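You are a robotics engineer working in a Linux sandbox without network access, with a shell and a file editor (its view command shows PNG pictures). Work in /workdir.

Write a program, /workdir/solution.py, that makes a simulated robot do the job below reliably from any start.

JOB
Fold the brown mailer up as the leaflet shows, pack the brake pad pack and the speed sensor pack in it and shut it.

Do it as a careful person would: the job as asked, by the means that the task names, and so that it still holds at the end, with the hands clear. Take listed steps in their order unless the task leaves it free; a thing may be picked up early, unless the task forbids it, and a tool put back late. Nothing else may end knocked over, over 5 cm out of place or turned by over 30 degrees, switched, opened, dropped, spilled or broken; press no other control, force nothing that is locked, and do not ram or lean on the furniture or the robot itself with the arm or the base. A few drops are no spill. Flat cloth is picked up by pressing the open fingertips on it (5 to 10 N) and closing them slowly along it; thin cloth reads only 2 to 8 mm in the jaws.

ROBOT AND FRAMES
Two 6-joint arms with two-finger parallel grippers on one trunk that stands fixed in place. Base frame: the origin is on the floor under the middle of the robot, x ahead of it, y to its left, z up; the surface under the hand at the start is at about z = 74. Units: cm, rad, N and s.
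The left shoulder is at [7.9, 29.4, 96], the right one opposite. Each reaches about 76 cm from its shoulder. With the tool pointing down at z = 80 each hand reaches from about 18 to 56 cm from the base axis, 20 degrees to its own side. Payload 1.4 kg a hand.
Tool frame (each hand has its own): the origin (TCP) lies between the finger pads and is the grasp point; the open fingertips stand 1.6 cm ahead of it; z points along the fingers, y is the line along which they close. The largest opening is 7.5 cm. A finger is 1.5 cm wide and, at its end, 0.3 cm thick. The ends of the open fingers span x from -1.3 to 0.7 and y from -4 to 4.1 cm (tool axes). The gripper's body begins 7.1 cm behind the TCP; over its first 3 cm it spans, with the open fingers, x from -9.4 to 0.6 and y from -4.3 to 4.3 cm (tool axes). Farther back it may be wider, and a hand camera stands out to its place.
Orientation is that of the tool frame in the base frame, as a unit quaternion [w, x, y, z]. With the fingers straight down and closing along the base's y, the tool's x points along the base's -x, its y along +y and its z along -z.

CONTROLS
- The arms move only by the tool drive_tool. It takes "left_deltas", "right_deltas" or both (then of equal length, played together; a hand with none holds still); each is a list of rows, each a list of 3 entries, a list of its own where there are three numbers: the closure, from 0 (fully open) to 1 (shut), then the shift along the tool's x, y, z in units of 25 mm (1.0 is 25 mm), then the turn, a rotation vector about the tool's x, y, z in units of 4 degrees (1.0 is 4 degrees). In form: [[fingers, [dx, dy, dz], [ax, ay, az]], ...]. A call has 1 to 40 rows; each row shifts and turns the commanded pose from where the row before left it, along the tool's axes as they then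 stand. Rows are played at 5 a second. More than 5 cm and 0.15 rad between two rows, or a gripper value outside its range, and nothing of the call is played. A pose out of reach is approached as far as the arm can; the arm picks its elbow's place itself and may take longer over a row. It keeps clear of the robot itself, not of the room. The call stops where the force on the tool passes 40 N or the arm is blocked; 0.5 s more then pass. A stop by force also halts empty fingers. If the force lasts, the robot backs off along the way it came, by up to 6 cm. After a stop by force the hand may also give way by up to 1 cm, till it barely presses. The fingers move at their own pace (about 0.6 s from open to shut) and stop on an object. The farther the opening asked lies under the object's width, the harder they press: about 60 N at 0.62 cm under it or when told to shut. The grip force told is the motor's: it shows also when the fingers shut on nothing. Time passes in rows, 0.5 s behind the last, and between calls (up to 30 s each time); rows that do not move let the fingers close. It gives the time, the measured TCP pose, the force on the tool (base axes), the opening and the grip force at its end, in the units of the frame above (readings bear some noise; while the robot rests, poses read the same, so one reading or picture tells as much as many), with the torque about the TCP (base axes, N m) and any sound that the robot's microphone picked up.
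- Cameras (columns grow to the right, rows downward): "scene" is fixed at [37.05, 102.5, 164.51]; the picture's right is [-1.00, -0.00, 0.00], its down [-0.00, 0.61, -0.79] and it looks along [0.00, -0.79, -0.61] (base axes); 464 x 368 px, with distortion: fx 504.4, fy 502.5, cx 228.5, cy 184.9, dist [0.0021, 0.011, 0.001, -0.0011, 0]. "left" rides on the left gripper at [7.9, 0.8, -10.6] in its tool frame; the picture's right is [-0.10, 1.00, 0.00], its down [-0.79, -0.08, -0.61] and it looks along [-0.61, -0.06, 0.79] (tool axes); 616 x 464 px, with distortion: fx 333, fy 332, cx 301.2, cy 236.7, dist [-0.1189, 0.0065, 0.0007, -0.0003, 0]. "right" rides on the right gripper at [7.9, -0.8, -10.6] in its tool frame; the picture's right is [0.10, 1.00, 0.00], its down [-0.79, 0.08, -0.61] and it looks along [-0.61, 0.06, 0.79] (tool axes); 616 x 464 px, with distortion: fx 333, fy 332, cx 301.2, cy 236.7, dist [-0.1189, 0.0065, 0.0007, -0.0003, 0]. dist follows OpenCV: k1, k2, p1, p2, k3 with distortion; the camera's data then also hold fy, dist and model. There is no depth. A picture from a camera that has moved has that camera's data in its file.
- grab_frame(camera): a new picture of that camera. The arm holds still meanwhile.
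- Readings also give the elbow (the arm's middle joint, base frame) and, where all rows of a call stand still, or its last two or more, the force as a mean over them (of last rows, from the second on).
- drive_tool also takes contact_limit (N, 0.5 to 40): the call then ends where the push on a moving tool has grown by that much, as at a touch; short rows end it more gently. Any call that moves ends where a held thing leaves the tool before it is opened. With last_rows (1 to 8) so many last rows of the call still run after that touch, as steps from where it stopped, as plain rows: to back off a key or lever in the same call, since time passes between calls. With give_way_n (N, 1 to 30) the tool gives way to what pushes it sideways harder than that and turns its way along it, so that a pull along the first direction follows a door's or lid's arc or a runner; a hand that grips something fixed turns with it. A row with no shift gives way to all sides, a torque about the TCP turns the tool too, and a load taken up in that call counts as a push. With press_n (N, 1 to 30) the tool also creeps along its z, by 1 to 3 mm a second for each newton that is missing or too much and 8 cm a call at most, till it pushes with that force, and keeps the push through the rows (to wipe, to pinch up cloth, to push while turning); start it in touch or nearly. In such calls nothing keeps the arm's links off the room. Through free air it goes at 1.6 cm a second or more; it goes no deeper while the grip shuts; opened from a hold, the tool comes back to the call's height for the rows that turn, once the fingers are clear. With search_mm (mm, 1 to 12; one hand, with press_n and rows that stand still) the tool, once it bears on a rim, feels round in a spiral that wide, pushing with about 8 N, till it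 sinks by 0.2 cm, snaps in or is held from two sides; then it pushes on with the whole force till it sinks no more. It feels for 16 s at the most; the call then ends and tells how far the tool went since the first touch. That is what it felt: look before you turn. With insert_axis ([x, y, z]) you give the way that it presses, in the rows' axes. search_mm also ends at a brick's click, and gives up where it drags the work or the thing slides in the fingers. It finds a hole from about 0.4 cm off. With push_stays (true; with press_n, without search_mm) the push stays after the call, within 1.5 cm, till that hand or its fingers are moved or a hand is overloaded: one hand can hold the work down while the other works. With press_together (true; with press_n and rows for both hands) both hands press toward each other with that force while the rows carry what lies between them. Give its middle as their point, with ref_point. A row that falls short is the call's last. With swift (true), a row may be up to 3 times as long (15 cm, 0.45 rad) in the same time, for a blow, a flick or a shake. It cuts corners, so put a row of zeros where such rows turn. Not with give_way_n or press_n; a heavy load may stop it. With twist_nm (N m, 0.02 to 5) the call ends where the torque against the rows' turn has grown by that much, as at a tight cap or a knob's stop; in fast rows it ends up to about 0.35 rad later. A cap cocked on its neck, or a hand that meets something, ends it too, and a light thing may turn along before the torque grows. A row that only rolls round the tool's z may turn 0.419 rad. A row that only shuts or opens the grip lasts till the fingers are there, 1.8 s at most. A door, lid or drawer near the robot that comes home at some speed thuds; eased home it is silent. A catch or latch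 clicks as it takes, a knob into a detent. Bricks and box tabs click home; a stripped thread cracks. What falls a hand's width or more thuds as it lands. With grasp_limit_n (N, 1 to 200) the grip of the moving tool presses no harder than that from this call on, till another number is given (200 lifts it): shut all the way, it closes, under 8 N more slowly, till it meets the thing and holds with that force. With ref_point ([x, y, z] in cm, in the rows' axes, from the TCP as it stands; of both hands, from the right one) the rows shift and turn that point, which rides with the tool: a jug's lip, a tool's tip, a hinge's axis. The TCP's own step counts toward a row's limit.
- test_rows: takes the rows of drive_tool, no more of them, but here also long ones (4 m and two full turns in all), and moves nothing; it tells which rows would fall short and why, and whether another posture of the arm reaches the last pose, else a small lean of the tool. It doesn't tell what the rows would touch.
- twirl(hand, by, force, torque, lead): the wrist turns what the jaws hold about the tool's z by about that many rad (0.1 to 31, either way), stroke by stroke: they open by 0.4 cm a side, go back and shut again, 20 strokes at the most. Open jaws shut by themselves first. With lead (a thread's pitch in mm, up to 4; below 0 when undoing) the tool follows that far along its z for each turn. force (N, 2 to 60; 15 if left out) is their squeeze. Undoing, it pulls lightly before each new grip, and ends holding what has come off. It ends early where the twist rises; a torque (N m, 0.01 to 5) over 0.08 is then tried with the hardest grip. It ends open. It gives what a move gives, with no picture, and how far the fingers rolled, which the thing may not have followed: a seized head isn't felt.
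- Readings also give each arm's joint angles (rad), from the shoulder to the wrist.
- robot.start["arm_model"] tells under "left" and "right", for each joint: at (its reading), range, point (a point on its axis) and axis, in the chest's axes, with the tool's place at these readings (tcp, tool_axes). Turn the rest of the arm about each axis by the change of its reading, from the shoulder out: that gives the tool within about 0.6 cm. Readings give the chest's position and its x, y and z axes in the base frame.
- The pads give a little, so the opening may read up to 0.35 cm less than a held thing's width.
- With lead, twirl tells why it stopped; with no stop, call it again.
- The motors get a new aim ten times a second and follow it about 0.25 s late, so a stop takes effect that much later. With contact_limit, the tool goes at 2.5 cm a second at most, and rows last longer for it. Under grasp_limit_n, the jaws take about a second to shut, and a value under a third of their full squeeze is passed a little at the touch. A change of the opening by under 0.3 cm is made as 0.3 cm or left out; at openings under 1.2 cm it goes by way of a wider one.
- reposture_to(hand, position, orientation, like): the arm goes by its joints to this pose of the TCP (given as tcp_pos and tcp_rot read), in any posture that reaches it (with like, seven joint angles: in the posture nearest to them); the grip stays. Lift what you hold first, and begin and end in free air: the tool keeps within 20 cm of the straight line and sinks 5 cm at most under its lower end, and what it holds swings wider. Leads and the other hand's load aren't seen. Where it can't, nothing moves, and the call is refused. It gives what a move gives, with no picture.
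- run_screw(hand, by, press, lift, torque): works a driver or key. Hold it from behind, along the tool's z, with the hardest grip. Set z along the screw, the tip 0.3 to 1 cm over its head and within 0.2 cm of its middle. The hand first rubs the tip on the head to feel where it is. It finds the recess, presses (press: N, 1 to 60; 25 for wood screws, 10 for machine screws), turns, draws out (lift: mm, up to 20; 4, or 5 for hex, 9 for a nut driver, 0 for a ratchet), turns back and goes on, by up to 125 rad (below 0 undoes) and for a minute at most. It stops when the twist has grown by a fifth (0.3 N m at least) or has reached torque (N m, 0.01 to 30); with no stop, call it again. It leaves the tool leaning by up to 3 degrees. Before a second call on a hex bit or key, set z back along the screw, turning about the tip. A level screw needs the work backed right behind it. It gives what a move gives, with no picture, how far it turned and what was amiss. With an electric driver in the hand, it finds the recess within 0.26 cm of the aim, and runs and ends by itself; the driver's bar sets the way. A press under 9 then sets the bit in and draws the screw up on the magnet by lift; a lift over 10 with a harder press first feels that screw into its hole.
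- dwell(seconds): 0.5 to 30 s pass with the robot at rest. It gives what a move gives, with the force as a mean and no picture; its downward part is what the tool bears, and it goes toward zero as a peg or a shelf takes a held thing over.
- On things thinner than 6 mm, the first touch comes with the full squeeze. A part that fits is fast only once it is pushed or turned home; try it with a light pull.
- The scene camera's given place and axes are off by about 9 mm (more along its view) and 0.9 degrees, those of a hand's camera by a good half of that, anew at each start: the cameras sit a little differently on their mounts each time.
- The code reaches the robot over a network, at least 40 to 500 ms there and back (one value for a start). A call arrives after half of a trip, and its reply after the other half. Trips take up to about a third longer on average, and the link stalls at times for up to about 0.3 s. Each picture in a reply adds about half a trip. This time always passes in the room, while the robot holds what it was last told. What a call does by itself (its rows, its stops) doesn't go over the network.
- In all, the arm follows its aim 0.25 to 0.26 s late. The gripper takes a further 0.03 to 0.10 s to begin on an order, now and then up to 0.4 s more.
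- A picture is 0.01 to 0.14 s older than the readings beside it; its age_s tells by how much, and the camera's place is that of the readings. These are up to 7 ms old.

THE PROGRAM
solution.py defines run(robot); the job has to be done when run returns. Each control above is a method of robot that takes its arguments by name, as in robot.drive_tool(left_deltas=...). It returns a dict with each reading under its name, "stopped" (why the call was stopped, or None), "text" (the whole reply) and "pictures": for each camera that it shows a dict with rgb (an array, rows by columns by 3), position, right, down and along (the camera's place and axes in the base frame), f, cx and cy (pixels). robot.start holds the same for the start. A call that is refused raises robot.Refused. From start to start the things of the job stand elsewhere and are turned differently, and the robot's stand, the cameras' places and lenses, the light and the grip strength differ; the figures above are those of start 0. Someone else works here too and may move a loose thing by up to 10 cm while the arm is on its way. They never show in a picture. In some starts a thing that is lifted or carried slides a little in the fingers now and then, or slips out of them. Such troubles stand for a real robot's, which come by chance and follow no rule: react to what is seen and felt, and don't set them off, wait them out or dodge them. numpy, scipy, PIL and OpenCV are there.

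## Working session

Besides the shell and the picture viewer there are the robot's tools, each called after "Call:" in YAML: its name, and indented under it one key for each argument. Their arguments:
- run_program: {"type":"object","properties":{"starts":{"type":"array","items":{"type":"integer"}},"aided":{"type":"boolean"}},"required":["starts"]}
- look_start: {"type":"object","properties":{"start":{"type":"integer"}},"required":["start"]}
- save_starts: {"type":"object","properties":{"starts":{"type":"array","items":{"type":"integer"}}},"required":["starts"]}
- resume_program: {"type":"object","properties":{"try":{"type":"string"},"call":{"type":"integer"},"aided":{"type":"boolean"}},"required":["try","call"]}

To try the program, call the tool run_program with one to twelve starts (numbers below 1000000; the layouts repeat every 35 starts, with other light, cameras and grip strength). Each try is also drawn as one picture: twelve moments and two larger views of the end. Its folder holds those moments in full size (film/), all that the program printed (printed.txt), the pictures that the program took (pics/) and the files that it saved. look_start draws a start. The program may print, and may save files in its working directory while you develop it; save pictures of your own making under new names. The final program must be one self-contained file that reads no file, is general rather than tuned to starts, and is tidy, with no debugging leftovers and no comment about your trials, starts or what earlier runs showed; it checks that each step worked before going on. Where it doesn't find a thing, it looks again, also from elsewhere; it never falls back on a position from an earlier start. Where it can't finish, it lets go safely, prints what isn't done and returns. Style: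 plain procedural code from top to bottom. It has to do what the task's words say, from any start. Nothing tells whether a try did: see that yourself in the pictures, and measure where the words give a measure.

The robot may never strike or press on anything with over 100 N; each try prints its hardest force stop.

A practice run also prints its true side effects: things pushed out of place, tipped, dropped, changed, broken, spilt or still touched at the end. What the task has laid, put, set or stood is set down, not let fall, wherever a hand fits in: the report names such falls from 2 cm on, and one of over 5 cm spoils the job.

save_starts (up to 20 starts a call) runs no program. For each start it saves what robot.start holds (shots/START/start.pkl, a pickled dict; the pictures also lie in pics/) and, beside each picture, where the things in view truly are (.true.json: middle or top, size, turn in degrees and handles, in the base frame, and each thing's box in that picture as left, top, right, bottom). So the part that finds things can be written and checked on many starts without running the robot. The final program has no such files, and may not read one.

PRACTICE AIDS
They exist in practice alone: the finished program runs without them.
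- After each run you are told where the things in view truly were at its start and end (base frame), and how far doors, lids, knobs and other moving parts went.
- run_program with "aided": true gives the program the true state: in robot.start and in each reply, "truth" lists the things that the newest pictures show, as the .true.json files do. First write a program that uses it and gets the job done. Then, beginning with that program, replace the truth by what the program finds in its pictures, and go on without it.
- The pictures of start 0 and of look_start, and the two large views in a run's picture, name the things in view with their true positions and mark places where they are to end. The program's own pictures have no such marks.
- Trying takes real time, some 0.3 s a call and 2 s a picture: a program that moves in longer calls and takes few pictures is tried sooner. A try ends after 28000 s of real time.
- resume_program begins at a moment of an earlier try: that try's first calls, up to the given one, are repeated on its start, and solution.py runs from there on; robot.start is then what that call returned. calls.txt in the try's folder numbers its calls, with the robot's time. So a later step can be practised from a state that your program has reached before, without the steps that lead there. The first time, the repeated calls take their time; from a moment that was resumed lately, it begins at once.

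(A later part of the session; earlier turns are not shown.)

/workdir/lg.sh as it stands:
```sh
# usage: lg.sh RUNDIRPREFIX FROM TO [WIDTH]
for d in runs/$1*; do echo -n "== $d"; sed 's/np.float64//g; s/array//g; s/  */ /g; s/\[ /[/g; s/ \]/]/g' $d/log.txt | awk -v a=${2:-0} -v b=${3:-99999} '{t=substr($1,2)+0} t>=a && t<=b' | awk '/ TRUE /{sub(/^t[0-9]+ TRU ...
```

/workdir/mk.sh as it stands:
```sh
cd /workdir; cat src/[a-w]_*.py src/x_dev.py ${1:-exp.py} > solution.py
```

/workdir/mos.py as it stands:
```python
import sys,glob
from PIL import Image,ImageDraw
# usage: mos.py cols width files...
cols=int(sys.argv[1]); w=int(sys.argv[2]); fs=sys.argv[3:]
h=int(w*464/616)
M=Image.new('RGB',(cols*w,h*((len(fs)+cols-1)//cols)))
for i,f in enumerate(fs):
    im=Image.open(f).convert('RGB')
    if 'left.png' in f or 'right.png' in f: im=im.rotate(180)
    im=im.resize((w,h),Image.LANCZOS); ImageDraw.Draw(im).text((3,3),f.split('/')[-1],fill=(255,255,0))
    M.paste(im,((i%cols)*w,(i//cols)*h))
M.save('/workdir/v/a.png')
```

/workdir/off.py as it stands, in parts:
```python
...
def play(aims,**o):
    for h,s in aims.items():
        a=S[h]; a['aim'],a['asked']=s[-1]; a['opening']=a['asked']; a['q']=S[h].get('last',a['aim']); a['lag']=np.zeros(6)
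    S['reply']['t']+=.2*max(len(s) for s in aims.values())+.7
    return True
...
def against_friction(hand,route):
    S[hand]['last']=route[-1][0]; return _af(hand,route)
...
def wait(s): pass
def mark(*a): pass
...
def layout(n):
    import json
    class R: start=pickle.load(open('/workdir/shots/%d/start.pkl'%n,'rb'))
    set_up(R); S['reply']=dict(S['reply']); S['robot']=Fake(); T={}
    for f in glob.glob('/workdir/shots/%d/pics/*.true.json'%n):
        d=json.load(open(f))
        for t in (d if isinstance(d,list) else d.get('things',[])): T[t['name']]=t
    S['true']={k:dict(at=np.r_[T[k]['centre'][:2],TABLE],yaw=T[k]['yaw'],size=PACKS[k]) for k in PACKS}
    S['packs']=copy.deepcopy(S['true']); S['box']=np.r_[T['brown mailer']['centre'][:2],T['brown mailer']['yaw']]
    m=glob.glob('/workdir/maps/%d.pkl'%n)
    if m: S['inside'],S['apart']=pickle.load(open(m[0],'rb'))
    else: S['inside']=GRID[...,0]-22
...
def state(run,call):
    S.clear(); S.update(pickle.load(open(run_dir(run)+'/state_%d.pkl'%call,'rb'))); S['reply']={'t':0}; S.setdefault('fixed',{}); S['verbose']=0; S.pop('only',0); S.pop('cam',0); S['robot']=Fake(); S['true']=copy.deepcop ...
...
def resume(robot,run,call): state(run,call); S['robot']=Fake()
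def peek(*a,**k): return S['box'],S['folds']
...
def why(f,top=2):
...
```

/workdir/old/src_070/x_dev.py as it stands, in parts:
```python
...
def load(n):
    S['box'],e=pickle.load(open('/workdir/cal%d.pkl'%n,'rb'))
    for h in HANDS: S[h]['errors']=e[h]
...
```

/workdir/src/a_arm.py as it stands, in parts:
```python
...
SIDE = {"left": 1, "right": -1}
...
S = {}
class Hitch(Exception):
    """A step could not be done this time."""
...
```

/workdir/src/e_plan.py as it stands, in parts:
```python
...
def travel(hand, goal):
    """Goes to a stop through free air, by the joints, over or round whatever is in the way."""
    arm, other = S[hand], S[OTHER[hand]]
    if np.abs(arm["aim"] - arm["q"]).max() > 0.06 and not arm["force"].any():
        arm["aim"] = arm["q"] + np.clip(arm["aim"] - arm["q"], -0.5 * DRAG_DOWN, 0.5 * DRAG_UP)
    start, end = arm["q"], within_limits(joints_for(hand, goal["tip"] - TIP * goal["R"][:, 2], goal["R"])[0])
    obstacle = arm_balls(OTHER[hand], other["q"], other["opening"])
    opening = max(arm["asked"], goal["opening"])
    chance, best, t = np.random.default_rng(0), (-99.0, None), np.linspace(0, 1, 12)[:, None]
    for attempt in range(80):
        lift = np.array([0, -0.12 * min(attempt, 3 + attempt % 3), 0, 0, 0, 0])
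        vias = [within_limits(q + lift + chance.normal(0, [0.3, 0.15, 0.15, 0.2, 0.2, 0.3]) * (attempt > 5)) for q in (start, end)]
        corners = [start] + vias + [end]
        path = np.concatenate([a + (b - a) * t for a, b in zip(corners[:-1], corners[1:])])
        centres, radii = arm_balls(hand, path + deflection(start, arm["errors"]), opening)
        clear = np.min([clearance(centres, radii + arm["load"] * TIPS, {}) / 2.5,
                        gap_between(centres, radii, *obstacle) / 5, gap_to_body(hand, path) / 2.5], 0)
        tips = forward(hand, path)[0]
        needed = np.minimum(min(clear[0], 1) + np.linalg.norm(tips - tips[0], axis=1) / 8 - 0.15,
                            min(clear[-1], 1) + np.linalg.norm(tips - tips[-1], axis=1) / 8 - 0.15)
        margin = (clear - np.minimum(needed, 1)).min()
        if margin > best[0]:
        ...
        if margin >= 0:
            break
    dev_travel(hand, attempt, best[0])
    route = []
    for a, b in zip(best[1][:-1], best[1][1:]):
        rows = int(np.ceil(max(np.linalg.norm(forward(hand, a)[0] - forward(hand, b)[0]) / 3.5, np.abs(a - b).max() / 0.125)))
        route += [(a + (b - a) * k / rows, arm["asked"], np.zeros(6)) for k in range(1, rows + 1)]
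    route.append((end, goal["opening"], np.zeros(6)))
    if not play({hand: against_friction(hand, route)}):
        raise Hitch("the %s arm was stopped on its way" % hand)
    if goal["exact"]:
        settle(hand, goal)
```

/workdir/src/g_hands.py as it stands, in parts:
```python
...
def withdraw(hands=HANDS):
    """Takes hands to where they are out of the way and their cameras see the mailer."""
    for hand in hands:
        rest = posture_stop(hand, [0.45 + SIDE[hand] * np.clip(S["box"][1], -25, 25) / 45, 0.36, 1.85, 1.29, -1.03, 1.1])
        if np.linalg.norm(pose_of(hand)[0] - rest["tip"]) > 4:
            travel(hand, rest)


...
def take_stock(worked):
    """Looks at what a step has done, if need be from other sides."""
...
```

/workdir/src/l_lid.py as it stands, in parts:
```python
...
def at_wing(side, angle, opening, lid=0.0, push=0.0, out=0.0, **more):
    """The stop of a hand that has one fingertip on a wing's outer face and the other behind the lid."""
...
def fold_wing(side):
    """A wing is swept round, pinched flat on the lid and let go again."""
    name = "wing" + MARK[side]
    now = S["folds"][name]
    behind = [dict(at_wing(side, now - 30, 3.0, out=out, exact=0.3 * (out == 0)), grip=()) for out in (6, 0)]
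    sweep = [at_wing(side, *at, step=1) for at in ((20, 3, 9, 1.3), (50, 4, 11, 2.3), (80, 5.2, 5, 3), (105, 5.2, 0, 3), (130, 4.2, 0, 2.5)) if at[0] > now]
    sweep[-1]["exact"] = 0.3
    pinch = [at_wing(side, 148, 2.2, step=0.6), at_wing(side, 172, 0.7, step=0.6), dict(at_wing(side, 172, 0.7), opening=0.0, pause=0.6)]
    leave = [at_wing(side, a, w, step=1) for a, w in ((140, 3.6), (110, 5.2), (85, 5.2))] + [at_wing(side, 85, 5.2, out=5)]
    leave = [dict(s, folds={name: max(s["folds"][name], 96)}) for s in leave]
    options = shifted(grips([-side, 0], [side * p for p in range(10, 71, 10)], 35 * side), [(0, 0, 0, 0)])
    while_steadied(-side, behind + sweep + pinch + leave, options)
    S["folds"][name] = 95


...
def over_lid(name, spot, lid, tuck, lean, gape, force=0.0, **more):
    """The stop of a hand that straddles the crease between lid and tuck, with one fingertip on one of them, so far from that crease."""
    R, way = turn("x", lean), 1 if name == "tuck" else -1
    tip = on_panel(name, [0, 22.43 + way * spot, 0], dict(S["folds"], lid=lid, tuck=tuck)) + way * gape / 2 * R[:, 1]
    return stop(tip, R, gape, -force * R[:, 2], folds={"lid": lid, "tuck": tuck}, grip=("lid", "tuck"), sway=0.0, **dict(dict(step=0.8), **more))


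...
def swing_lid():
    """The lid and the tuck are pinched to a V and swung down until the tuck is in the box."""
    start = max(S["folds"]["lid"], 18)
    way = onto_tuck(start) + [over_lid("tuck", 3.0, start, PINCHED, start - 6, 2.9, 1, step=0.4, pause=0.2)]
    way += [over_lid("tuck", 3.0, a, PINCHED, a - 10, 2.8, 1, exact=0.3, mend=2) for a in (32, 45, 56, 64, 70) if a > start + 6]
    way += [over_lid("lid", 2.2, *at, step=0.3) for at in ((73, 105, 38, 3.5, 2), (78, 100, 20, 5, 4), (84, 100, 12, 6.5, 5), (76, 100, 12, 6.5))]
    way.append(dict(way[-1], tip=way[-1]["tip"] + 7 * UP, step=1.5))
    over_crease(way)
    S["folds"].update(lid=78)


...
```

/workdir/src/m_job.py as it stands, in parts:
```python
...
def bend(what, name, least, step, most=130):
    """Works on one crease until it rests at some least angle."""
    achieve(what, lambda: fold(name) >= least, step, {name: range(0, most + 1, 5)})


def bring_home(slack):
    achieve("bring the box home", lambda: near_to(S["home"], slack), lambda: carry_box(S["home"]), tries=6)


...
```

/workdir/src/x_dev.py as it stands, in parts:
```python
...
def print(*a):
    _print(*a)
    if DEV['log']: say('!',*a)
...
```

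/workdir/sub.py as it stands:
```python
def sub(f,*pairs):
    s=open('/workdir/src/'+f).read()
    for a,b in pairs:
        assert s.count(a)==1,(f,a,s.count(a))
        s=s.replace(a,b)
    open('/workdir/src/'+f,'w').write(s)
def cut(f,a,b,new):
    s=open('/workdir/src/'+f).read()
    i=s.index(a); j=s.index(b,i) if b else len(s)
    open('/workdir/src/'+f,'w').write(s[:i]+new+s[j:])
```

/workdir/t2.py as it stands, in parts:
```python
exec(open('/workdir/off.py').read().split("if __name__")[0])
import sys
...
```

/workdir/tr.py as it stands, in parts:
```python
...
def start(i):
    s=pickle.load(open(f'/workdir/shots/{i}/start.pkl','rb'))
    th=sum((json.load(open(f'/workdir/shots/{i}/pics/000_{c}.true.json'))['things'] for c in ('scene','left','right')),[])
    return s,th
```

```bash
cd /workdir; cat > t.py <<'E'
exec(open('/workdir/sub.py').read())
sub('l_lid.py',('''(84, 100, 12, 6.5, 5), (76, 100, 12, 6.5))]
''','''(84, 100, 12, 6.5, 5), (90, 95, 6, 6.5, 8))]
    way += [over_lid("lid", 2.2, 91, 95, 6, 6.5, 14, pause=1.0), over_lid("lid", 2.2, 88, 95, 6, 6.5, step=0.3)]
'''),('S["folds"].update(lid=78)','S["folds"].update(lid=90, tuck=95)'))
exec(open('/workdir/off.py').read())
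state('099_start3',744)
why(swing_lid,1)
E
python3 t.py; cat > exp.py <<'E'
def run(robot):
    resume(robot,'099_start3',744)
    S.update(verbose=3,cam=('scene','right'))
    swing_lid(); S['verbose']=0; take_stock({"lid":range(0,96,5)}); mark('swung')
    wait(20); peek('a',('left','right'))
E
sh mk.sh
```

```text
 left 0.61 tilt10 az0 | 10:0.6 front/fing
 right 0.61 tilt10 az180 | 10:0.6 front/fing
```

Call:
resume_program:
  try: "099_start3"
  call: 744
  aided: true

```text
start 3: the program ran to its end; ended at 1393 s after 82 calls; force stops 0; side effects: none; picture: runs/100_start3/film.png
truly, at the start (base frame, cm): brown mailer middle [45.9, -7.3, 74.1], turned 99.0 degrees; brake pad pack middle [37.6, 42.4, 74.8], turned -130.0 degrees; brown mailer inside top [45.5, -7.4, 74.3], turned 99.0 degrees; speed sensor pack middle [32.6, -32.7, 74.8], turned -109.0 degrees; brown mailer lid middle [29.2, -10.0, 74.1], turned to -0.0 degrees (shut 90.0, open 0.0); brown mailer left lid wing middle [30.7, -20.2, 74.1], turned to 0.0 degrees (shut 90.0, open 0.0); brown mailer back wall middle [37.4, -8.7, 74.1], turned to -0.0 degrees (shut 90.0, open 0.0); brown mailer tuck flap middle [21.2, -11.3, 74.1], turned to -0.0 degrees (shut 90.0, open 0.0); brown mailer left back ear middle [39.4, -20.0, 74.1], turned to 0.0 degrees (shut 90.0, open 0.0); brown mailer right lid wing middle [27.5, 0.2, 74.1], turned to 0.0 degrees (shut 90.0, open 0.0); brown mailer right back ear middle [35.8, 2.7, 74.1], turned to 0.0 degrees (shut 90.0, open 0.0); brown mailer left outer wall middle [47.8, -19.4, 74.1], turned to -0.0 degrees (shut 90.0, open 0.0); brown mailer left wall top middle [48.3, -22.6, 74.1], turned to 0.0 degrees (shut 90.0, open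 0.0); brown mailer left inner wall middle [48.8, -25.8, 74.1], turned to 0.0 degrees (shut 90.0, open 0.0); brown mailer right outer wall middle [44.0, 4.8, 74.1], turned to -0.0 degrees (shut 90.0, open 0.0); brown mailer front wall middle [54.3, -6.0, 74.1], turned to 0.0 degrees (shut 90.0, open 0.0)
truly, at the end (base frame, cm): brown mailer middle [40.5, 0.4, 74.1], turned -87.0 degrees; brake pad pack middle [39.5, 3.6, 75.1], turned -177.0 degrees; brown mailer inside top [40.9, 0.4, 74.3], turned -87.0 degrees; speed sensor pack middle [40.4, -3.1, 75.1], turned -177.0 degrees; brown mailer right lid wing middle [40.6, -7.6, 81.3], turned to 95.1 degrees (shut 90.0, open 0.0); brown mailer left lid wing middle [39.8, 8.4, 81.3], turned to 94.8 degrees (shut 90.0, open 0.0); brown mailer left wall top middle [40.1, 9.4, 80.0], turned to 83.3 degrees (shut 90.0, open 0.0); brown mailer right wall top middle [40.9, -8.6, 80.0], turned to 79.8 degrees (shut 90.0, open 0.0); brown mailer left outer wall middle [40.1, 9.7, 77.1], turned to 89.6 degrees (shut 90.0, open 0.0); brown mailer right outer wall middle [40.9, -9.0, 77.1], turned to 89.6 degrees (shut 90.0, open 0.0); brown mailer left inner wall middle [40.1, 9.0, 77.2], turned to 95.9 degrees (shut 90.0, open 0.0); brown mailer tuck flap middle [35.9, 0.2, 83.7], turned to 99.3 degrees (shut 90.0, open 0.0); brown mailer lid middle [41.5, 0.4, 83.0], turned to 55.0 degrees (shut 90.0, open 0.0); brown mailer front wall middle [34.8, 0.1, 77.0], turned to 89.4 degrees (shut 90.0, open 0.0)
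truly, parts that move: brown mailer lid turns from 90 (shut) to 0 (open) degrees: -0 at the start, -2.6 to 91.2 on the way, 55 at the end; brown mailer left lid wing turns from 90 (shut) to 0 (open) degrees: 0 at the start, 0 to 172 on the way, 94.8 at the end; brown mailer back wall turns from 90 (shut) to 0 (open) degrees: -0 at the start, -0 to 91.3 on the way, 91.2 at the end; brown mailer tuck flap turns from 90 (shut) to 0 (open) degrees: -0 at the start, -0 to 141.8 on the way, 99.3 at the end; brown mailer left back ear turns from 90 (shut) to 0 (open) degrees: 0 at the start, 0 to 0 on the way, 0 at the end; brown mailer right lid wing turns from 90 (shut) to 0 (open) degrees: 0 at the start, 0 to 172 on the way, 95.1 at the end; brown mailer right back ear turns from 90 (shut) to 0 (open) degrees: 0 at the start, 0 to 0 on the way, 0 at the end; brown mailer left outer wall turns from 90 (shut) to 0 (open) degrees: -0 at the start, -0 to 89.6 on the way, 89.6 at the end
```

```bash
cd /workdir; sh lg.sh 100 0 9999 190
```

```text
== runs/100_start3
t1303 plan left 0.61 [0. 0. 0.] tilt10 az0 
t1312 obs748 lr 0.92 [42.2 -0.3 -89.5] err[0.5 -0.9 -1.4] 
t1317 [-0. 4.8 17.9] l tip [-0.2 4.7 17.5] F [2.5 0.7 -4.] op 4.56 0.1 => [41.7 0.6 -88.2] 
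t1318 [0. 3.4 16.2] l tip [-0.2 3.3 15.8] F [9.3 11.8 3.6] op 4.56 0.1 => [41.7 0.6 -88.2] lid=2 tuck=112
t1320 [-0. 2.2 15.] l tip [-0.1 2.3 14.9] F [8.7 11. 3.5] op 4.56 0.4 => [41.7 0.5 -88.2] lid=6 tuck=118
t1321 [-0. 1.5 14.7] l tip [0.2 1.9 15.] F [-9.5 -10.8 -2.] op 2.93 0.9 => [41.3 0.4 -88.5] lid=9 tuck=123
t1327 [0. -0.5 13.3] l tip [0.4 -0.3 13.7] F [-2.5 -3.4 3.9] op 2.69 1.7 => [40.7 0.2 -88.2] lid=22 tuck=133
t1333 [0. -2. 11.7] l tip [0.3 -2. 12.1] F [0. 0.2 5.2] op 2.69 2.5 => [40.5 0.4 -87.6] lid=36 tuck=137
t1338 [0. -3. 10.2] l tip [0.2 -3.1 10.1] F [-0.6 -2.3 4.9] op 2.69 3.0 => [40.5 0.4 -87.7] lid=52
t1342 [0. -3.5 8.9] l tip [0.2 -3.6 8.8] F [1.2 0.3 6.1] op 2.69 2.2 => [40.5 0.4 -87.7] lid=62
t1347 [0. -3.7 7.9] l tip [0.2 -3.8 8.] F [5.2 1.7 -3.] op 2.69 2.2 => [40.6 0.4 -87.5] lid=66 tuck=139
t1350 [0. -4.1 7.6] l tip [0.3 -3.6 8.3] F [-0.5 -2. -2.5] op 3.5 1.6 => [40.7 0.3 -87.4] lid=62 tuck=128
t1354 [-0. -5.2 7.1] l tip [0.4 -4.5 7.3] F [-6.4 -5.1 2.9] op 4.87 0.3 => [40.7 0.3 -87.5] lid=72 tuck=103
t1356 [0. -6.2 6.4] l tip [0.3 -5.3 6.2] F [-6. -6.5 1.7] op 6.6 0.7 => [40.6 0.3 -87.5] lid=80 tuck=99
t1358 [-0. -6.3 5.8] l tip [0.2 -5.5 5.3] F [-6.7 -7.2 5.1] op 6.6 0.7 => [40.6 0.3 -87.4] lid=91 tuck=95
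t1360 [0. -6.4 5.6] l tip [0.2 -5.4 5.2] F [-2.3 -2.6 3.6] op 6.6 1.1 => [40.6 0.3 -87.4] 
t1362 [0. -6.3 6.1] l tip [-0.1 -6.4 5.9] F [-0.9 0.2 -5.1] op 6.58 0.1 => [40.5 0.4 -87.5] 
t1364 [0. -6.3 13.1] l tip [0.1 -6.2 13.2] F [0.6 -0.3 -5.7] op 6.58 0.0 => [40.5 0.4 -87.4] lid=55 tuck=99
t1372 obs823 lr 0.95 [41. -0.3 -88.6] err[0.5 -0.7 -1.2] lid=57/55  M823 => a [40.5 0.4 -87.4] front=89 back?=91 lid=55 tuck=99 fe+?=90 be+?=90 wing+=95 outer+=90 top+=80 inner+?=98 fe-?=90 
```

```bash
cd /workdir; cat > exp.py <<'E'
def run(robot):
    resume(robot,'098_start3',577)
    bend("fold a wing", "wing-", 86, lambda: fold_wing(-1))
    bend("fold a wing", "wing+", 86, lambda: fold_wing(1))
    bring_home(2.0); mark('wings')
    S.update(verbose=3,cam=('scene','right'))
    swing_lid(); S['verbose']=0; take_stock({"lid":range(0,96,5)}); mark('swung')
    wait(20); peek('a',('left','right'))
E
sh mk.sh
```

```text
(no output)
```

Call:
resume_program:
  try: "098_start3"
  call: 577
  aided: true

```text
start 3: the program ran to its end; ended at 1393 s after 157 calls; force stops 0; side effects: none; picture: runs/101_start3/film.png
truly, at the start (base frame, cm): brown mailer middle [45.9, -7.3, 74.1], turned 99.0 degrees; brake pad pack middle [37.6, 42.4, 74.8], turned -130.0 degrees; brown mailer inside top [45.5, -7.4, 74.3], turned 99.0 degrees; speed sensor pack middle [32.6, -32.7, 74.8], turned -109.0 degrees; brown mailer lid middle [29.2, -10.0, 74.1], turned to -0.0 degrees (shut 90.0, open 0.0); brown mailer left lid wing middle [30.7, -20.2, 74.1], turned to 0.0 degrees (shut 90.0, open 0.0); brown mailer back wall middle [37.4, -8.7, 74.1], turned to -0.0 degrees (shut 90.0, open 0.0); brown mailer tuck flap middle [21.2, -11.3, 74.1], turned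 to -0.0 degrees (shut 90.0, open 0.0); brown mailer left back ear middle [39.4, -20.0, 74.1], turned to 0.0 degrees (shut 90.0, open 0.0); brown mailer right lid wing middle [27.5, 0.2, 74.1], turned to 0.0 degrees (shut 90.0, open 0.0); brown mailer right back ear middle [35.8, 2.7, 74.1], turned to 0.0 degrees (shut 90.0, open 0.0); brown mailer left outer wall middle [47.8, -19.4, 74.1], turned to -0.0 degrees (shut 90.0, open 0.0); brown mailer left wall top middle [48.3, -22.6, 74.1], turned to 0.0 degrees (shut 90.0, open 0.0); brown mailer left inner wall middle [48.8, -25.8, 74.1], turned to 0.0 degrees (shut 90.0, open 0.0); brown mailer right outer wall middle [44.0, 4.8, 74.1], turned to -0.0 degrees (shut 90.0, open 0.0); brown mailer front wall middle [54.3, -6.0, 74.1], turned to 0.0 degrees (shut 90.0, open 0.0)
truly, at the end (base frame, cm): brown mailer middle [47.2, 0.9, 74.1], turned -88.0 degrees; brake pad pack middle [45.7, 4.3, 75.1], turned -178.0 degrees; speed sensor pack middle [46.0, -2.6, 75.1], turned -178.0 degrees; brown mailer right lid wing middle [48.0, -7.2, 83.2], turned to 91.9 degrees (shut 90.0, open 0.0); brown mailer left lid wing middle [47.5, 8.7, 83.2], turned to 100.9 degrees (shut 90.0, open 0.0); brown mailer left wall top middle [46.8, 10.0, 80.0], turned to 83.3 degrees (shut 90.0, open 0.0); brown mailer right wall top middle [47.5, -8.1, 80.0], turned to 79.9 degrees (shut 90.0, open 0.0); brown mailer left outer wall middle [46.8, 10.3, 77.1], turned to 89.6 degrees (shut 90.0, open 0.0); brown mailer right outer wall middle [47.5, -8.4, 77.1], turned to 89.6 degrees (shut 90.0, open 0.0); brown mailer tuck flap middle [43.8, 0.8, 88.3], turned to 66.4 degrees (shut 90.0, open 0.0); brown mailer left inner wall middle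 [46.8, 9.6, 77.2], turned to 95.9 degrees (shut 90.0, open 0.0); brown mailer right inner wall middle [47.5, -7.7, 77.2], turned to 99.3 degrees (shut 90.0, open 0.0); brown mailer lid middle [49.5, 1.0, 84.4], turned to 35.0 degrees (shut 90.0, open 0.0); brown mailer front wall middle [41.5, 0.7, 77.0], turned to 89.5 degrees (shut 90.0, open 0.0); brown mailer back wall middle [52.7, 1.1, 77.1], turned to 91.0 degrees (shut 90.0, open 0.0)
truly, parts that move: brown mailer lid turns from 90 (shut) to 0 (open) degrees: -0 at the start, -3.1 to 71.5 on the way, 35 at the end; brown mailer left lid wing turns from 90 (shut) to 0 (open) degrees: 0 at the start, 0 to 172 on the way, 100.9 at the end; brown mailer back wall turns from 90 (shut) to 0 (open) degrees: -0 at the start, -0 to 91.3 on the way, 91 at the end; brown mailer tuck flap turns from 90 (shut) to 0 (open) degrees: -0 at the start, -0 to 121.2 on the way, 66.4 at the end; brown mailer left back ear turns from 90 (shut) to 0 (open) degrees: 0 at the start, 0 to 89.5 on the way, 89.5 at the end; brown mailer right lid wing turns from 90 (shut) to 0 (open) degrees: 0 at the start, 0 to 172 on the way, 91.9 at the end; brown mailer right back ear turns from 90 (shut) to 0 (open) degrees: 0 at the start, 0 to 89.5 on the way, 89.5 at the end; brown mailer left outer wall turns from 90 (shut) to 0 (open) degrees: -0 at the start, -0 to 89.6 on the way, 89.6 at the end
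fold a wing: the right arm was stopped on its way
```

```bash
cd /workdir; sh lg.sh 101 0 9999 190 | sed 's/ F \[[^]]*\]//'
```

```text
== runs/101_start3
t1143 plan left 0.81 [0. 0. 0.] tilt90 az-30 | [2. 0. 0.] tilt90 az110
t1146 STOP row 9 (right hand): the arm was blocked (forearm on something outside) 
t1146 at right [35.1 -44.8 108.3] [44.4 -9.3 34.3] q [-1. 0.1 1.7 1.3 1. -1.1] want [0. 0. 0.] e commanded pose is now the measured one
t1146 ! fold a wing: the right arm was stopped on its way
t1148 obs582 lr 0.90 [43.5 -0.2 -88.9] err[0.5 -0.7 -1.1] wing+=33/37 wing-=0/0  M582
t1148 plan left 0.80 [0. 0. 0.] tilt90 az-30 | [2. 0. 0.] tilt90 az110
t1161 obs586 lr 0.89 [43.6 -0.2 -88.7] err[0.5 -0.6 -0.9] wing+=34/37 
t1171 obs594 l 0.85 [41.9 0. -90.7] err[0.4 -0.5 -1.4] 
t1202 obs607 lr 0.86 [40.8 -0.3 -87.] err[0.4 -0.6 -1.1] wing+=34/37 wing-=25/25  M607
t1202 plan left 1.00 [0. 0. 0.] tilt90 az-40 | [4. 0. 0.] tilt90 az130
t1216 obs611 lr 0.87 [40.8 -0.3 -86.6] err[0.5 -0.7 -0.7] wing+=34/37 
t1226 obs619 l 0.86 [42. 0.1 -91.1] err[0.5 -0.5 -1.9] wing+=34/37 
t1257 obs632 lr 0.94 [42. -0.2 -91.1] err[0.4 -0.7 -1.1] wing+=34/37 wing-=100/101  M632
t1257 plan right 1.00 [0. 0. 0.] tilt90 az-140 | [-4. 0. 0.] tilt90 az50
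t1270 obs636 lr 0.92 [41.9 -0.2 -91.1] err[0.3 -0.6 -1.1] 
t1281 obs646 r 0.82 [42.3 -0.1 -88.7] err[0.2 -0.7 -0.4] wing+=33/37 
t1307 obs659 lr 0.90 [42.5 -0.1 -88.8] err[0.4 -0.7 -1.1] wing+=91/92  M659 M659
t1307 plan right 0.54 [0. 0. 0.] tilt10 az180 
t1316 obs662 lr 0.93 [42.6 0.1 -88.7] err[0.4 -0.6 -1.] 
t1320 [-0. 5.2 19.7] r tip [0.2 5.2 19.7] op 4.58 0.1 => [42.2 0.7 -87.8] front=89 back=90 tuck=65 fe+?=90 be+=90 wing+=92 outer+=90 top+=80 inner+=99 fe-?=90 be-?=90 wing-
t1322 [-0. 3.2 17.1] r tip [0.5 3.3 17.3] op 4.56 0.1 => [42.2 0.7 -87.8] lid=6 tuck=91
t1327 [0. 2.2 14.9] r tip [0.2 2.4 15.] op 4.58 0.0 => [42.2 0.8 -87.7] tuck=116
t1329 [0. 1.4 14.7] r tip [-0.3 1.9 15.2] op 3.0 3.7 => [42.6 1. -87.2] back=91 lid=13
t1334 [0. -0.5 13.3] r tip [-0.1 -0.2 13.6] op 2.76 3.5 => [42.4 0.7 -89.2] lid=29
t1338 [-0. -2. 11.7] r tip [-0.1 -1.9 11.7] op 2.71 1.9 => [43.2 0.7 -88.7] lid=48 tuck=108
t1342 [-0. -3. 10.1] r tip [-0.1 -3. 10.1] op 2.71 1.0 => [44. 0.7 -88.6] lid=61 tuck=87
t1344 [-0. -3.5 8.9] r tip [0. -3.5 9.1] op 2.69 0.7 => [44.2 0.7 -88.6] lid=66 tuck=84 inner-?=98
t1346 [-0. -3.8 7.9] r tip [0.1 -3.6 8.1] op 2.69 0.0 => [44.6 0.7 -88.5] lid=72 tuck=80
t1349 [-0. -4.1 7.6] r tip [-0.1 -3.6 8.1] op 3.6 0.1 => [46. 1. -88.8] lid=63 tuck=77
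t1352 [0. -5.3 7.1] r tip [0.4 -5.4 6.7] op 4.99 0.0 => [47.2 0.9 -87.8] lid=38 tuck=69 inner-=96
t1354 [0. -6.2 6.3] r tip [1. -6.5 5.4] op 6.48 0.0 => [47.2 0.9 -87.8] tuck=67
t1356 [-0. -6.4 5.8] r tip [1.3 -7.2 4.] op 6.48 0.0 => [47.2 0.9 -87.8] 
t1358 [-0. -6.4 5.6] r tip [1.4 -7.4 4.] op 6.48 0.0 => [47.2 0.9 -87.8] 
t1361 [-0. -6.4 6.1] r tip [0.1 -6.2 6.3] op 6.48 0.1 => [47.2 0.9 -87.8] lid=35
t1362 [-0. -6.4 13.1] r tip [-0.1 -6. 13.4] op 6.48 0.0 => [47.2 0.9 -87.9] 
t1370 obs731 lr 0.90 [47.7 0.2 -89.1] err[0.5 -0.8 -1.2] tuck=78/66 lid=36/35 cpu2 M731 => a [47.2 0.9 -87.9] front=90 back=91 lid=35 tuck=66 fe+?=90 be+?=90 wing+=92 outer+=90 top+=80 inner
```

```bash
cd /workdir; ls runs/101_start3 runs/101_start3/film | head -40; python3 mos.py 3 520 shots/3/pics/*scene.png shots/1/pics/*scene.png shots/0/pics/*scene.png; grep -n "blocked" runs/*/log.txt | cut -c1-200
```

```text
runs/101_start3:
calls.txt
film
film.png
log.txt
obs_0582.pkl
obs_0586.pkl
obs_0594.pkl
obs_0607.pkl
obs_0611.pkl
obs_0619.pkl
obs_0632.pkl
obs_0636.pkl
obs_0646.pkl
obs_0659.pkl
obs_0662.pkl
obs_0731.pkl
pics
printed.txt
solution.py
state_582.pkl
state_607.pkl
state_632.pkl
state_659.pkl
state_731.pkl

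runs/101_start3/film:
00_1043s.png
01_1158s.png
02_1285s.png
03_1322s.png
04_1329s.png
05_1338s.png
06_1342s.png
07_1346s.png
08_1352s.png
09_1356s.png
10_1361s.png
11_1393s.png
runs/075_start0/log.txt:6:t753 STOP stopped in row 3 (left hand): the arm was blocked; the commanded pose is now the measured one []
runs/075_start0/log.txt:13:t804 STOP stopped in row 2 (left hand): the arm was blocked; the commanded pose is now the measured one []
runs/077_start0/log.txt:19:t737 STOP row 3 (left hand): the arm was blocked 
runs/092_start1/log.txt:118:t1261 STOP row 13 (right hand): the arm was blocked (forearm on something outside) 
runs/092_start1/log.txt:122:t1263 STOP row 3 (right hand): the arm was blocked (forearm on something outside) 
runs/101_start3/log.txt:2:t1146 STOP row 9 (right hand): the arm was blocked (forearm on something outside) 
```

View /workdir/v/a.png

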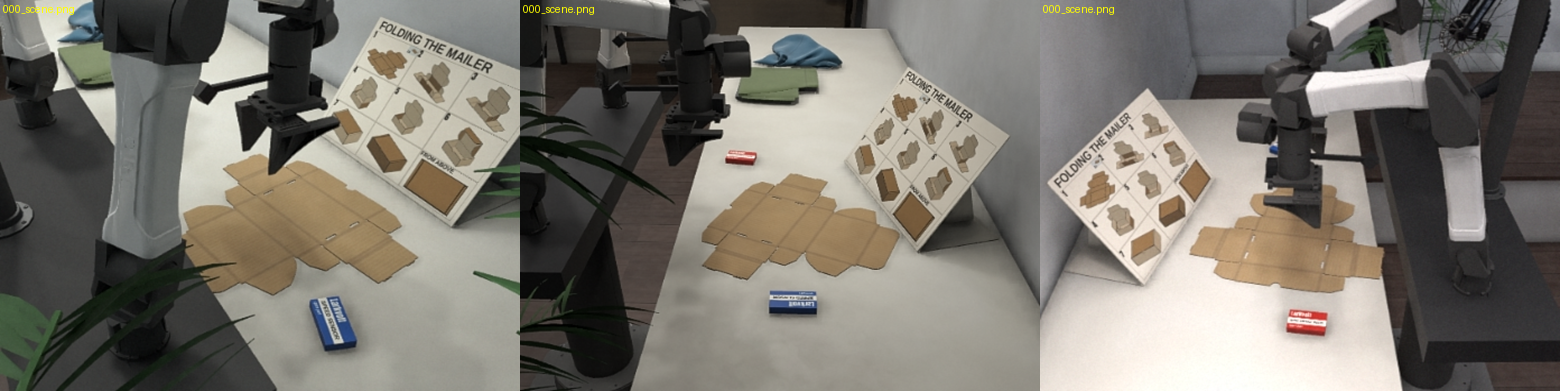

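```bash
cd /workdir; sed -n 116,124p runs/092_start1/log.txt | cut -c1-220; grep -n -i "block" runs/092_start1/calls.txt runs/101_start3/calls.txt | cut -c1-330; ls runs/092_start3/pics | grep png | head -16 | tr '\n' ' '; cat shots/3/pics/*scene.json | head -c 600; echo; cat shots/1/pics/*scene.json | head -c 400
```

```text
t1236 plan right 0.73 [0. 0. 0.] tilt32 az90 
t1245  pack speed (array([ 40.4, -42.2,  74. ]), -19, np.float64(1.7), np.float64(0.09)) ([39.8, -41.6, 74.8], 161.0)
t1261 STOP row 13 (right hand): the arm was blocked (forearm on something outside) 
t1261   lag left [ 0.  1.  1.  2. -1. -1.] [-0.2 -0.  -0.2] [-0.4 -0.9 -0.1]
t1261   lag right [153.  64. -44.  14. -45. -72.] [ 10.1  54.  -11.4] [3.8 0.1 2.9]
t1261 ! pack the speed sensor pack: the right arm was stopped on its way
t1263 STOP row 3 (right hand): the arm was blocked (forearm on something outside) 
t1263   lag left [0. 0. 0. 0. 0. 0.] [0.  0.1 0. ] [ 0.9 -0.2  0.1]
t1263   lag right [-1.  3.  3. -1. -2.  1.] [-1.   0.1 -2.2] [0.6 0.4 0.2]
000_left.png 000_right.png 000_scene.png 005_left.png 007_left.png 009_left.png 012_left.png 014_left.png 016_left.png 019_right.png 021_right.png 023_right.png 026_right.png 028_right.png 030_right.png 036_right.png {"position": [-0.74, -67.33, 135.66], "right": [0.8736, -0.4867, 0.0], "down": [-0.2962, -0.5316, -0.7935], "along": [0.3862, 0.6932, -0.6086], "f": 449.2, "cx": 228.5, "cy": 184.9, "fy": 447.5, "dist": [0.0021, 0.011, 0.001, -0.0011, 0], "model": "radial", "age_s": 0.123}
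{"position": [51.41, -115.41, 148.45], "right": [0.9999, 0.012, 0.0], "down": [0.0064, -0.5333, -0.8459], "along": [-0.0102, 0.8458, -0.5334], "f": 504.4, "cx": 228.5, "cy": 184.9, "fy": 502.5, "dist": [0.0021, 0.011, 0.001, -0.0011, 0], "model": "radial", "age_s": 0.106}
```

```bash
cd /workdir; python3 mos.py 4 390 runs/092_start3/pics/0{26,28,30}_right.png runs/101_start3/film/01_1158s.png $(ls runs/092_start1/pics/0[23]*_right.png | sed -n 3,5p) $(ls runs/092_start1/film/*.png | tail -2 | head -1)
```

```text
(no output)
```

View /workdir/v/a.png

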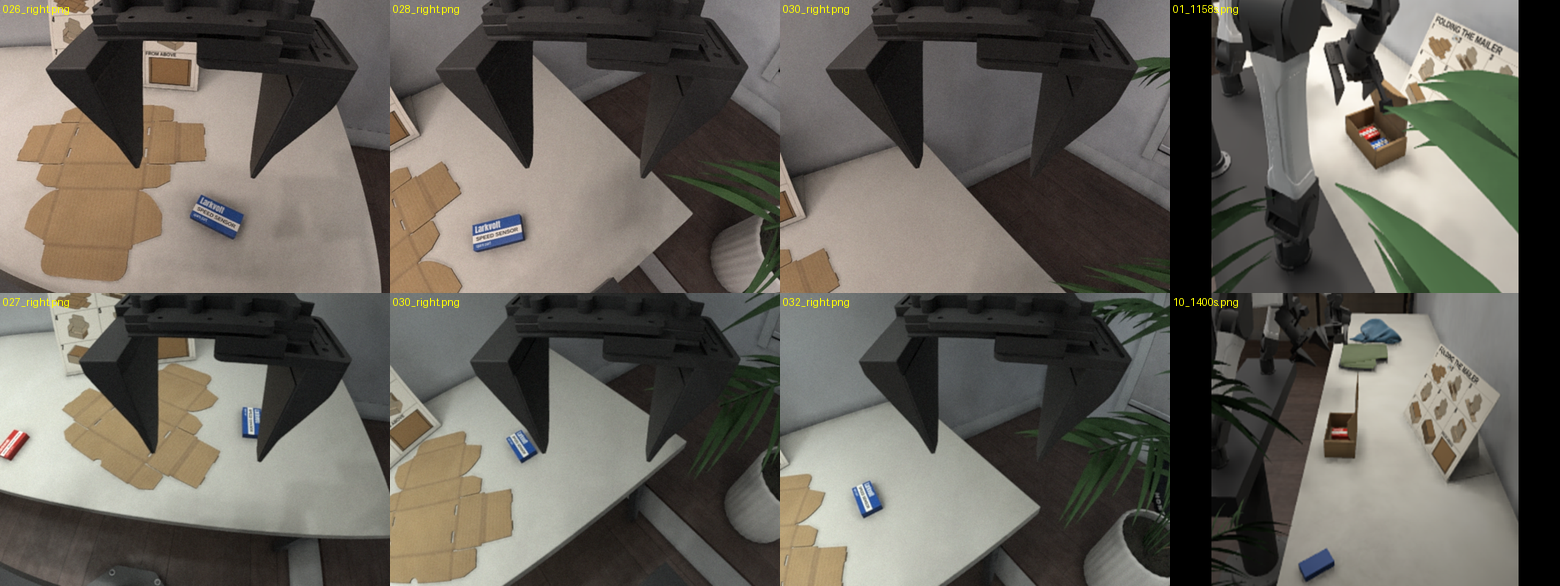

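```bash
cd /workdir; cat > t.py <<'E'
exec(open('/workdir/sub.py').read())
sub('l_lid.py',('''    sweep = [at_wing(side, *at, step=1) for at in''','''    sweep = [at_wing(side, *at, step=1, exact=0.3) for at in'''),
('''    sweep[-1]["exact"] = 0.3
    pinch = [at_wing(side, 148, 2.2, step=0.6), at_wing(side, 172, 0.7, step=0.6), dict(at_wing(side, 172, 0.7), opening=0.0, pause=0.6)]
''','''    pinch = [at_wing(side, 148, 2.2, step=0.6), at_wing(side, 161, 1.45 if now < 70 else 1.2, step=0.6, pause=3)]
'''),('swept round, pinched flat on the lid and let go again','swept round and pinched nearly flat on the lid, so that it springs back square'))
sub('e_plan.py',('''        corners = [start] + vias + [end]
''','''        for via in vias:
            via[0] = SIDE[hand] * min(SIDE[hand] * via[0], outmost)
        corners = [start] + vias + [end]
'''),('''    opening = max(arm["asked"], goal["opening"])
''','''    opening, outmost = max(arm["asked"], goal["opening"]), max(SIDE[hand] * start[0], SIDE[hand] * end[0], 0.6)
'''),('''    if not play({hand: against_friction(hand, route)}):
        raise Hitch("the %s arm was stopped on its way" % hand)
''','''    if not play({hand: against_friction(hand, route)}):
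        gone = int(np.argmin([np.abs(q - arm["q"]).max() for q, _, _ in route]))
        play({hand: against_friction(hand, route[:gone][::-1] + [(start, *route[0][1:])])})
        raise Hitch("the %s arm was stopped on its way" % hand)
'''))
sub('g_hands.py',('0.45 + SIDE[hand] * np.clip(S["box"][1], -25, 25) / 45','0.45 + np.clip(SIDE[hand] * S["box"][1], -25, 12) / 45'))
import json,glob,numpy as np
for n in range(20):
    T={}
    for f in glob.glob('/workdir/shots/%d/pics/*.true.json'%n):
        d=json.load(open(f))
        for t in (d if isinstance(d,list) else d.get('things',[])): T[t['name']]=t
    print(n,[(round(T[k]['centre'][0]),round(T[k]['centre'][1])) if k in T else None for k in ('brown mailer','brake pad pack','speed sensor pack')],end=' | ')
E
python3 t.py; cat > exp.py <<'E'
def run(robot):
    resume(robot,'098_start3',577)
    bend("fold a wing", "wing-", 88, lambda: fold_wing(-1))
    bend("fold a wing", "wing+", 88, lambda: fold_wing(1))
    bring_home(2.0); mark('wings')
    S.update(verbose=3,cam=('scene','right','left'))
    swing_lid(); S['verbose']=0; take_stock({"lid":range(0,96,5)}); mark('swung')
    wait(20); peek('a',('left','right'))
E
sh mk.sh
```

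```text
0 [(40, 8), (36, 30), (41, -34)] | 1 [(50, -10), (41, 19), (54, -38)] | 2 [(52, -7), (43, 28), (32, -29)] | 3 [(46, -7), (38, 42), (33, -33)] | 4 [(45, -20), (62, -5), (32, -59)] | 5 [(49, -6), (34, 19), (42, -25)] | 6 [(44, -11), (55, 14), (53, -39)] | 7 [(31, -22), (58, -18), (25, -50)] | 8 [(49, 2), (49, 26), (53, -37)] | 9 [(40, 10), (37, 33), (53, -29)] | 10 [(36, -4), (31, 25), (54, -40)] | 11 [(42, -10), (58, 17), (53, -36)] | 12 [(45, -10), (41, 39), (44, -32)] | 13 [(27, 40), (1, 56), (40, 10)] | 14 [(49, 8), (40, 27), (44, -22)] | 15 [(37, -20), (57, 3), (24, -46)] | 16 [(40, -3), (46, 26), (29, -32)] | 17 [(36, 3), (49, 31), (46, -37)] | 18 [(40, 7), (30, 43), (40, -24)] | 19 [(37, 1), (37, 26), (43, -28)] | 
```

Call:
resume_program:
  try: "098_start3"
  call: 577
  aided: true

```text
start 3: the program crashed; ended at 1515 s after 227 calls; force stops 0; side effects: none; picture: runs/102_start3/film.png
truly, at the start (base frame, cm): brown mailer middle [45.9, -7.3, 74.1], turned 99.0 degrees; brake pad pack middle [37.6, 42.4, 74.8], turned -130.0 degrees; brown mailer inside top [45.5, -7.4, 74.3], turned 99.0 degrees; speed sensor pack middle [32.6, -32.7, 74.8], turned -109.0 degrees; brown mailer lid middle [29.2, -10.0, 74.1], turned to -0.0 degrees (shut 90.0, open 0.0); brown mailer left lid wing middle [30.7, -20.2, 74.1], turned to 0.0 degrees (shut 90.0, open 0.0); brown mailer back wall middle [37.4, -8.7, 74.1], turned to -0.0 degrees (shut 90.0, open 0.0); brown mailer tuck flap middle [21.2, -11.3, 74.1], turned to -0.0 degrees (shut 90.0, open 0.0); brown mailer left back ear middle [39.4, -20.0, 74.1], turned to 0.0 degrees (shut 90.0, open 0.0); brown mailer right lid wing middle [27.5, 0.2, 74.1], turned to 0.0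 degrees (shut 90.0, open 0.0); brown mailer right back ear middle [35.8, 2.7, 74.1], turned to 0.0 degrees (shut 90.0, open 0.0); brown mailer left outer wall middle [47.8, -19.4, 74.1], turned to -0.0 degrees (shut 90.0, open 0.0); brown mailer left wall top middle [48.3, -22.6, 74.1], turned to 0.0 degrees (shut 90.0, open 0.0); brown mailer left inner wall middle [48.8, -25.8, 74.1], turned to 0.0 degrees (shut 90.0, open 0.0); brown mailer right outer wall middle [44.0, 4.8, 74.1], turned to -0.0 degrees (shut 90.0, open 0.0); brown mailer front wall middle [54.3, -6.0, 74.1], turned to 0.0 degrees (shut 90.0, open 0.0)
truly, at the end (base frame, cm): brown mailer middle [41.9, 0.8, 74.1], turned -88.0 degrees; brake pad pack middle [40.9, 3.9, 75.1], turned -178.0 degrees; brown mailer inside top [42.3, 0.8, 74.3], turned -88.0 degrees; speed sensor pack middle [40.8, -2.7, 75.1], turned -178.0 degrees; brown mailer right lid wing middle [46.9, -9.1, 85.5], turned to 28.6 degrees (shut 90.0, open 0.0); brown mailer left lid wing middle [45.1, 8.9, 85.5], turned to 96.0 degrees (shut 90.0, open 0.0); brown mailer right wall top middle [42.2, -8.3, 80.0], turned to 79.8 degrees (shut 90.0, open 0.0); brown mailer left wall top middle [41.6, 9.8, 80.0], turned to 83.5 degrees (shut 90.0, open 0.0); brown mailer right outer wall middle [42.2, -8.6, 77.1], turned to 89.6 degrees (shut 90.0, open 0.0); brown mailer right inner wall middle [42.2, -7.9, 77.2], turned to 99.3 degrees (shut 90.0, open 0.0); brown mailer tuck flap middle [45.3, 0.9, 92.0], turned to 63.9 degrees (shut 90.0, open 0.0); brown mailer left outer wall middle [41.6, 10.1, 77.1], turned to 89.6 degrees (shut 90.0, open 0.0); brown mailer left front ear middle [38.4, 9.6, 76.9], turned to 89.5 degrees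 (shut 90.0, open 0.0); brown mailer left inner wall middle [41.6, 9.4, 77.2], turned to 95.8 degrees (shut 90.0, open 0.0); brown mailer left back ear middle [44.7, 9.9, 76.9], turned to 89.5 degrees (shut 90.0, open 0.0); brown mailer lid middle [47.5, 1.0, 85.4], turned to -0.3 degrees (shut 90.0, open 0.0)
truly, parts that move: brown mailer lid turns from 90 (shut) to 0 (open) degrees: -0 at the start, -3.3 to 7.6 on the way, -0.3 at the end; brown mailer left lid wing turns from 90 (shut) to 0 (open) degrees: 0 at the start, 0 to 164.5 on the way, 96 at the end; brown mailer back wall turns from 90 (shut) to 0 (open) degrees: -0 at the start, -0 to 91.3 on the way, 90.1 at the end; brown mailer tuck flap turns from 90 (shut) to 0 (open) degrees: -0 at the start, -0 to 64.7 on the way, 63.9 at the end; brown mailer left back ear turns from 90 (shut) to 0 (open) degrees: 0 at the start, 0 to 89.5 on the way, 89.5 at the end; brown mailer right lid wing turns from 90 (shut) to 0 (open) degrees: 0 at the start, 0 to 38.8 on the way, 28.6 at the end; brown mailer right back ear turns from 90 (shut) to 0 (open) degrees: 0 at the start, 0 to 89.5 on the way, 89.5 at the end; brown mailer left outer wall turns from 90 (shut) to 0 (open) degrees: -0 at the start, -0 to 89.6 on the way, 89.6 at the end
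Traceback (most recent call last):
  File "solution.py", line 2122, in run
    bend("fold a wing", "wing+", 88, lambda: fold_wing(1))
    ~~~~^^^^^^^^^^^^^^^^^^^^^^^^^^^^^^^^^^^^^^^^^^^^^^^^^^
  File "solution.py", line 1905, in bend
    achieve(what, lambda: fold(name) >= least, step, {name: range(0, most + 1, 5)})
    ~~~~~~~^^^^^^^^^^^^^^^^^^^^^^^^^^^^^^^^^^^^^^^^^^^^^^^^^^^^^^^^^^^^^^^^^^^^^^^^
  File "solution.py", line 1094, in achieve
    raise Hitch("could not " + what)
<run_path>.Hitch: could not fold a wing
```

```bash
cd /workdir; sh lg.sh 102 0 9999 190 | sed 's/ F \[[^]]*\]//'
```

```text
== runs/102_start3
t1143 plan left 0.88 [0. 0. 0.] tilt90 az-30 | [4. 0. 0.] tilt90 az130
t1156 obs582 lr 0.90 [43.5 -0.1 -88.8] err[0.4 -0.5 -1.] wing+=34/37 
t1166 obs591 l 0.85 [42. -0. -90.7] err[0.5 -0.4 -1.3] wing+=34/37 
t1205 obs613 lr 0.90 [41.9 -0.4 -90.7] err[0.4 -0.7 -1.1] wing+=34/37 wing-=85/90 tuck=61/64  M613
t1205 plan left 1.00 [0. 0. 0.] tilt90 az-40 | [4. 0. 0.] tilt90 az130
t1218 obs617 lr 0.90 [41.8 -0.3 -90.6] err[0.4 -0.6 -0.9] tuck=61/64 
t1229 obs626 l 0.87 [41.9 -0. -91.] err[0.4 -0.6 -1.4] wing-=86/90 
t1266 obs647 lr 0.95 [41.9 -0. -90.5] err[0.4 -0.6 -0.9] wing-=94/96 tuck=61/64  M647
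t1266 plan right 1.00 [0. 0. 0.] tilt90 az-140 | [-4. 0. 0.] tilt90 az50
t1279 obs651 lr 0.91 [41.8 -0.1 -90.6] err[0.4 -0.7 -1.1] 
t1292 obs663 r 0.89 [41.8 0.1 -88.7] err[0.3 -0.8 -0.2] 
t1330 obs688 lr 0.91 [41.9 0.4 -89.2] err[0.4 -0.6 -1.1] wing+=25/29 wing-=92/96 tuck=61/64  M688
t1330 plan right 1.00 [0. 0. 0.] tilt90 az-140 | [-4. 0. 0.] tilt90 az50
t1343 obs692 lr 0.88 [41.9 0.3 -89.4] err[0.4 -0.7 -1.3] tuck=61/64 
t1354 obs702 r 0.89 [42. 0. -88.3] err[0.4 -0.9 -0.2] wing+=25/29 
t1387 obs722 lr 0.92 [42. 0.2 -89.] err[0.4 -0.7 -1.3] wing+=25/29 wing-=92/96 tuck=61/64  M722
t1387 plan right 1.00 [0. 0. 0.] tilt90 az-140 | [-4. 0. 0.] tilt90 az50
t1400 obs726 lr 0.88 [42. 0.1 -89.2] err[0.4 -0.7 -1.5] tuck=61/64 
t1411 obs736 r 0.89 [42. -0.1 -88.4] err[0.4 -0.9 -0.4] wing+=26/29 
t1451 obs763 lr 0.88 [42.1 0.2 -89.] err[0.4 -0.6 -1.1] wing+=25/29 wing-=93/96 tuck=61/64  M763
t1451 plan right 1.00 [0. 0. 0.] tilt90 az-140 | [-4. 0. 0.] tilt90 az50
t1464 obs767 lr 0.89 [42.1 0.1 -89.1] err[0.4 -0.7 -1.2] tuck=61/64 
t1475 obs777 r 0.88 [42. -0. -88.3] err[0.2 -0.8 -0.2] wing+=25/29 
t1514 obs804 lr 0.88 [42.2 0. -89.1] err[0.3 -0.7 -1.2] wing+=25/29 wing-=92/96 tuck=61/64  M804
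```

```bash
cd /workdir; cat > exp.py <<'E'
def run(robot):
    resume(robot,'102_start3',647)
    S.update(verbose=2,cam=('right','scene'),only='right')
    fold_wing(1); take_stock({"wing+":range(0,130,5)})
E
sh mk.sh
```

```text
(no output)
```

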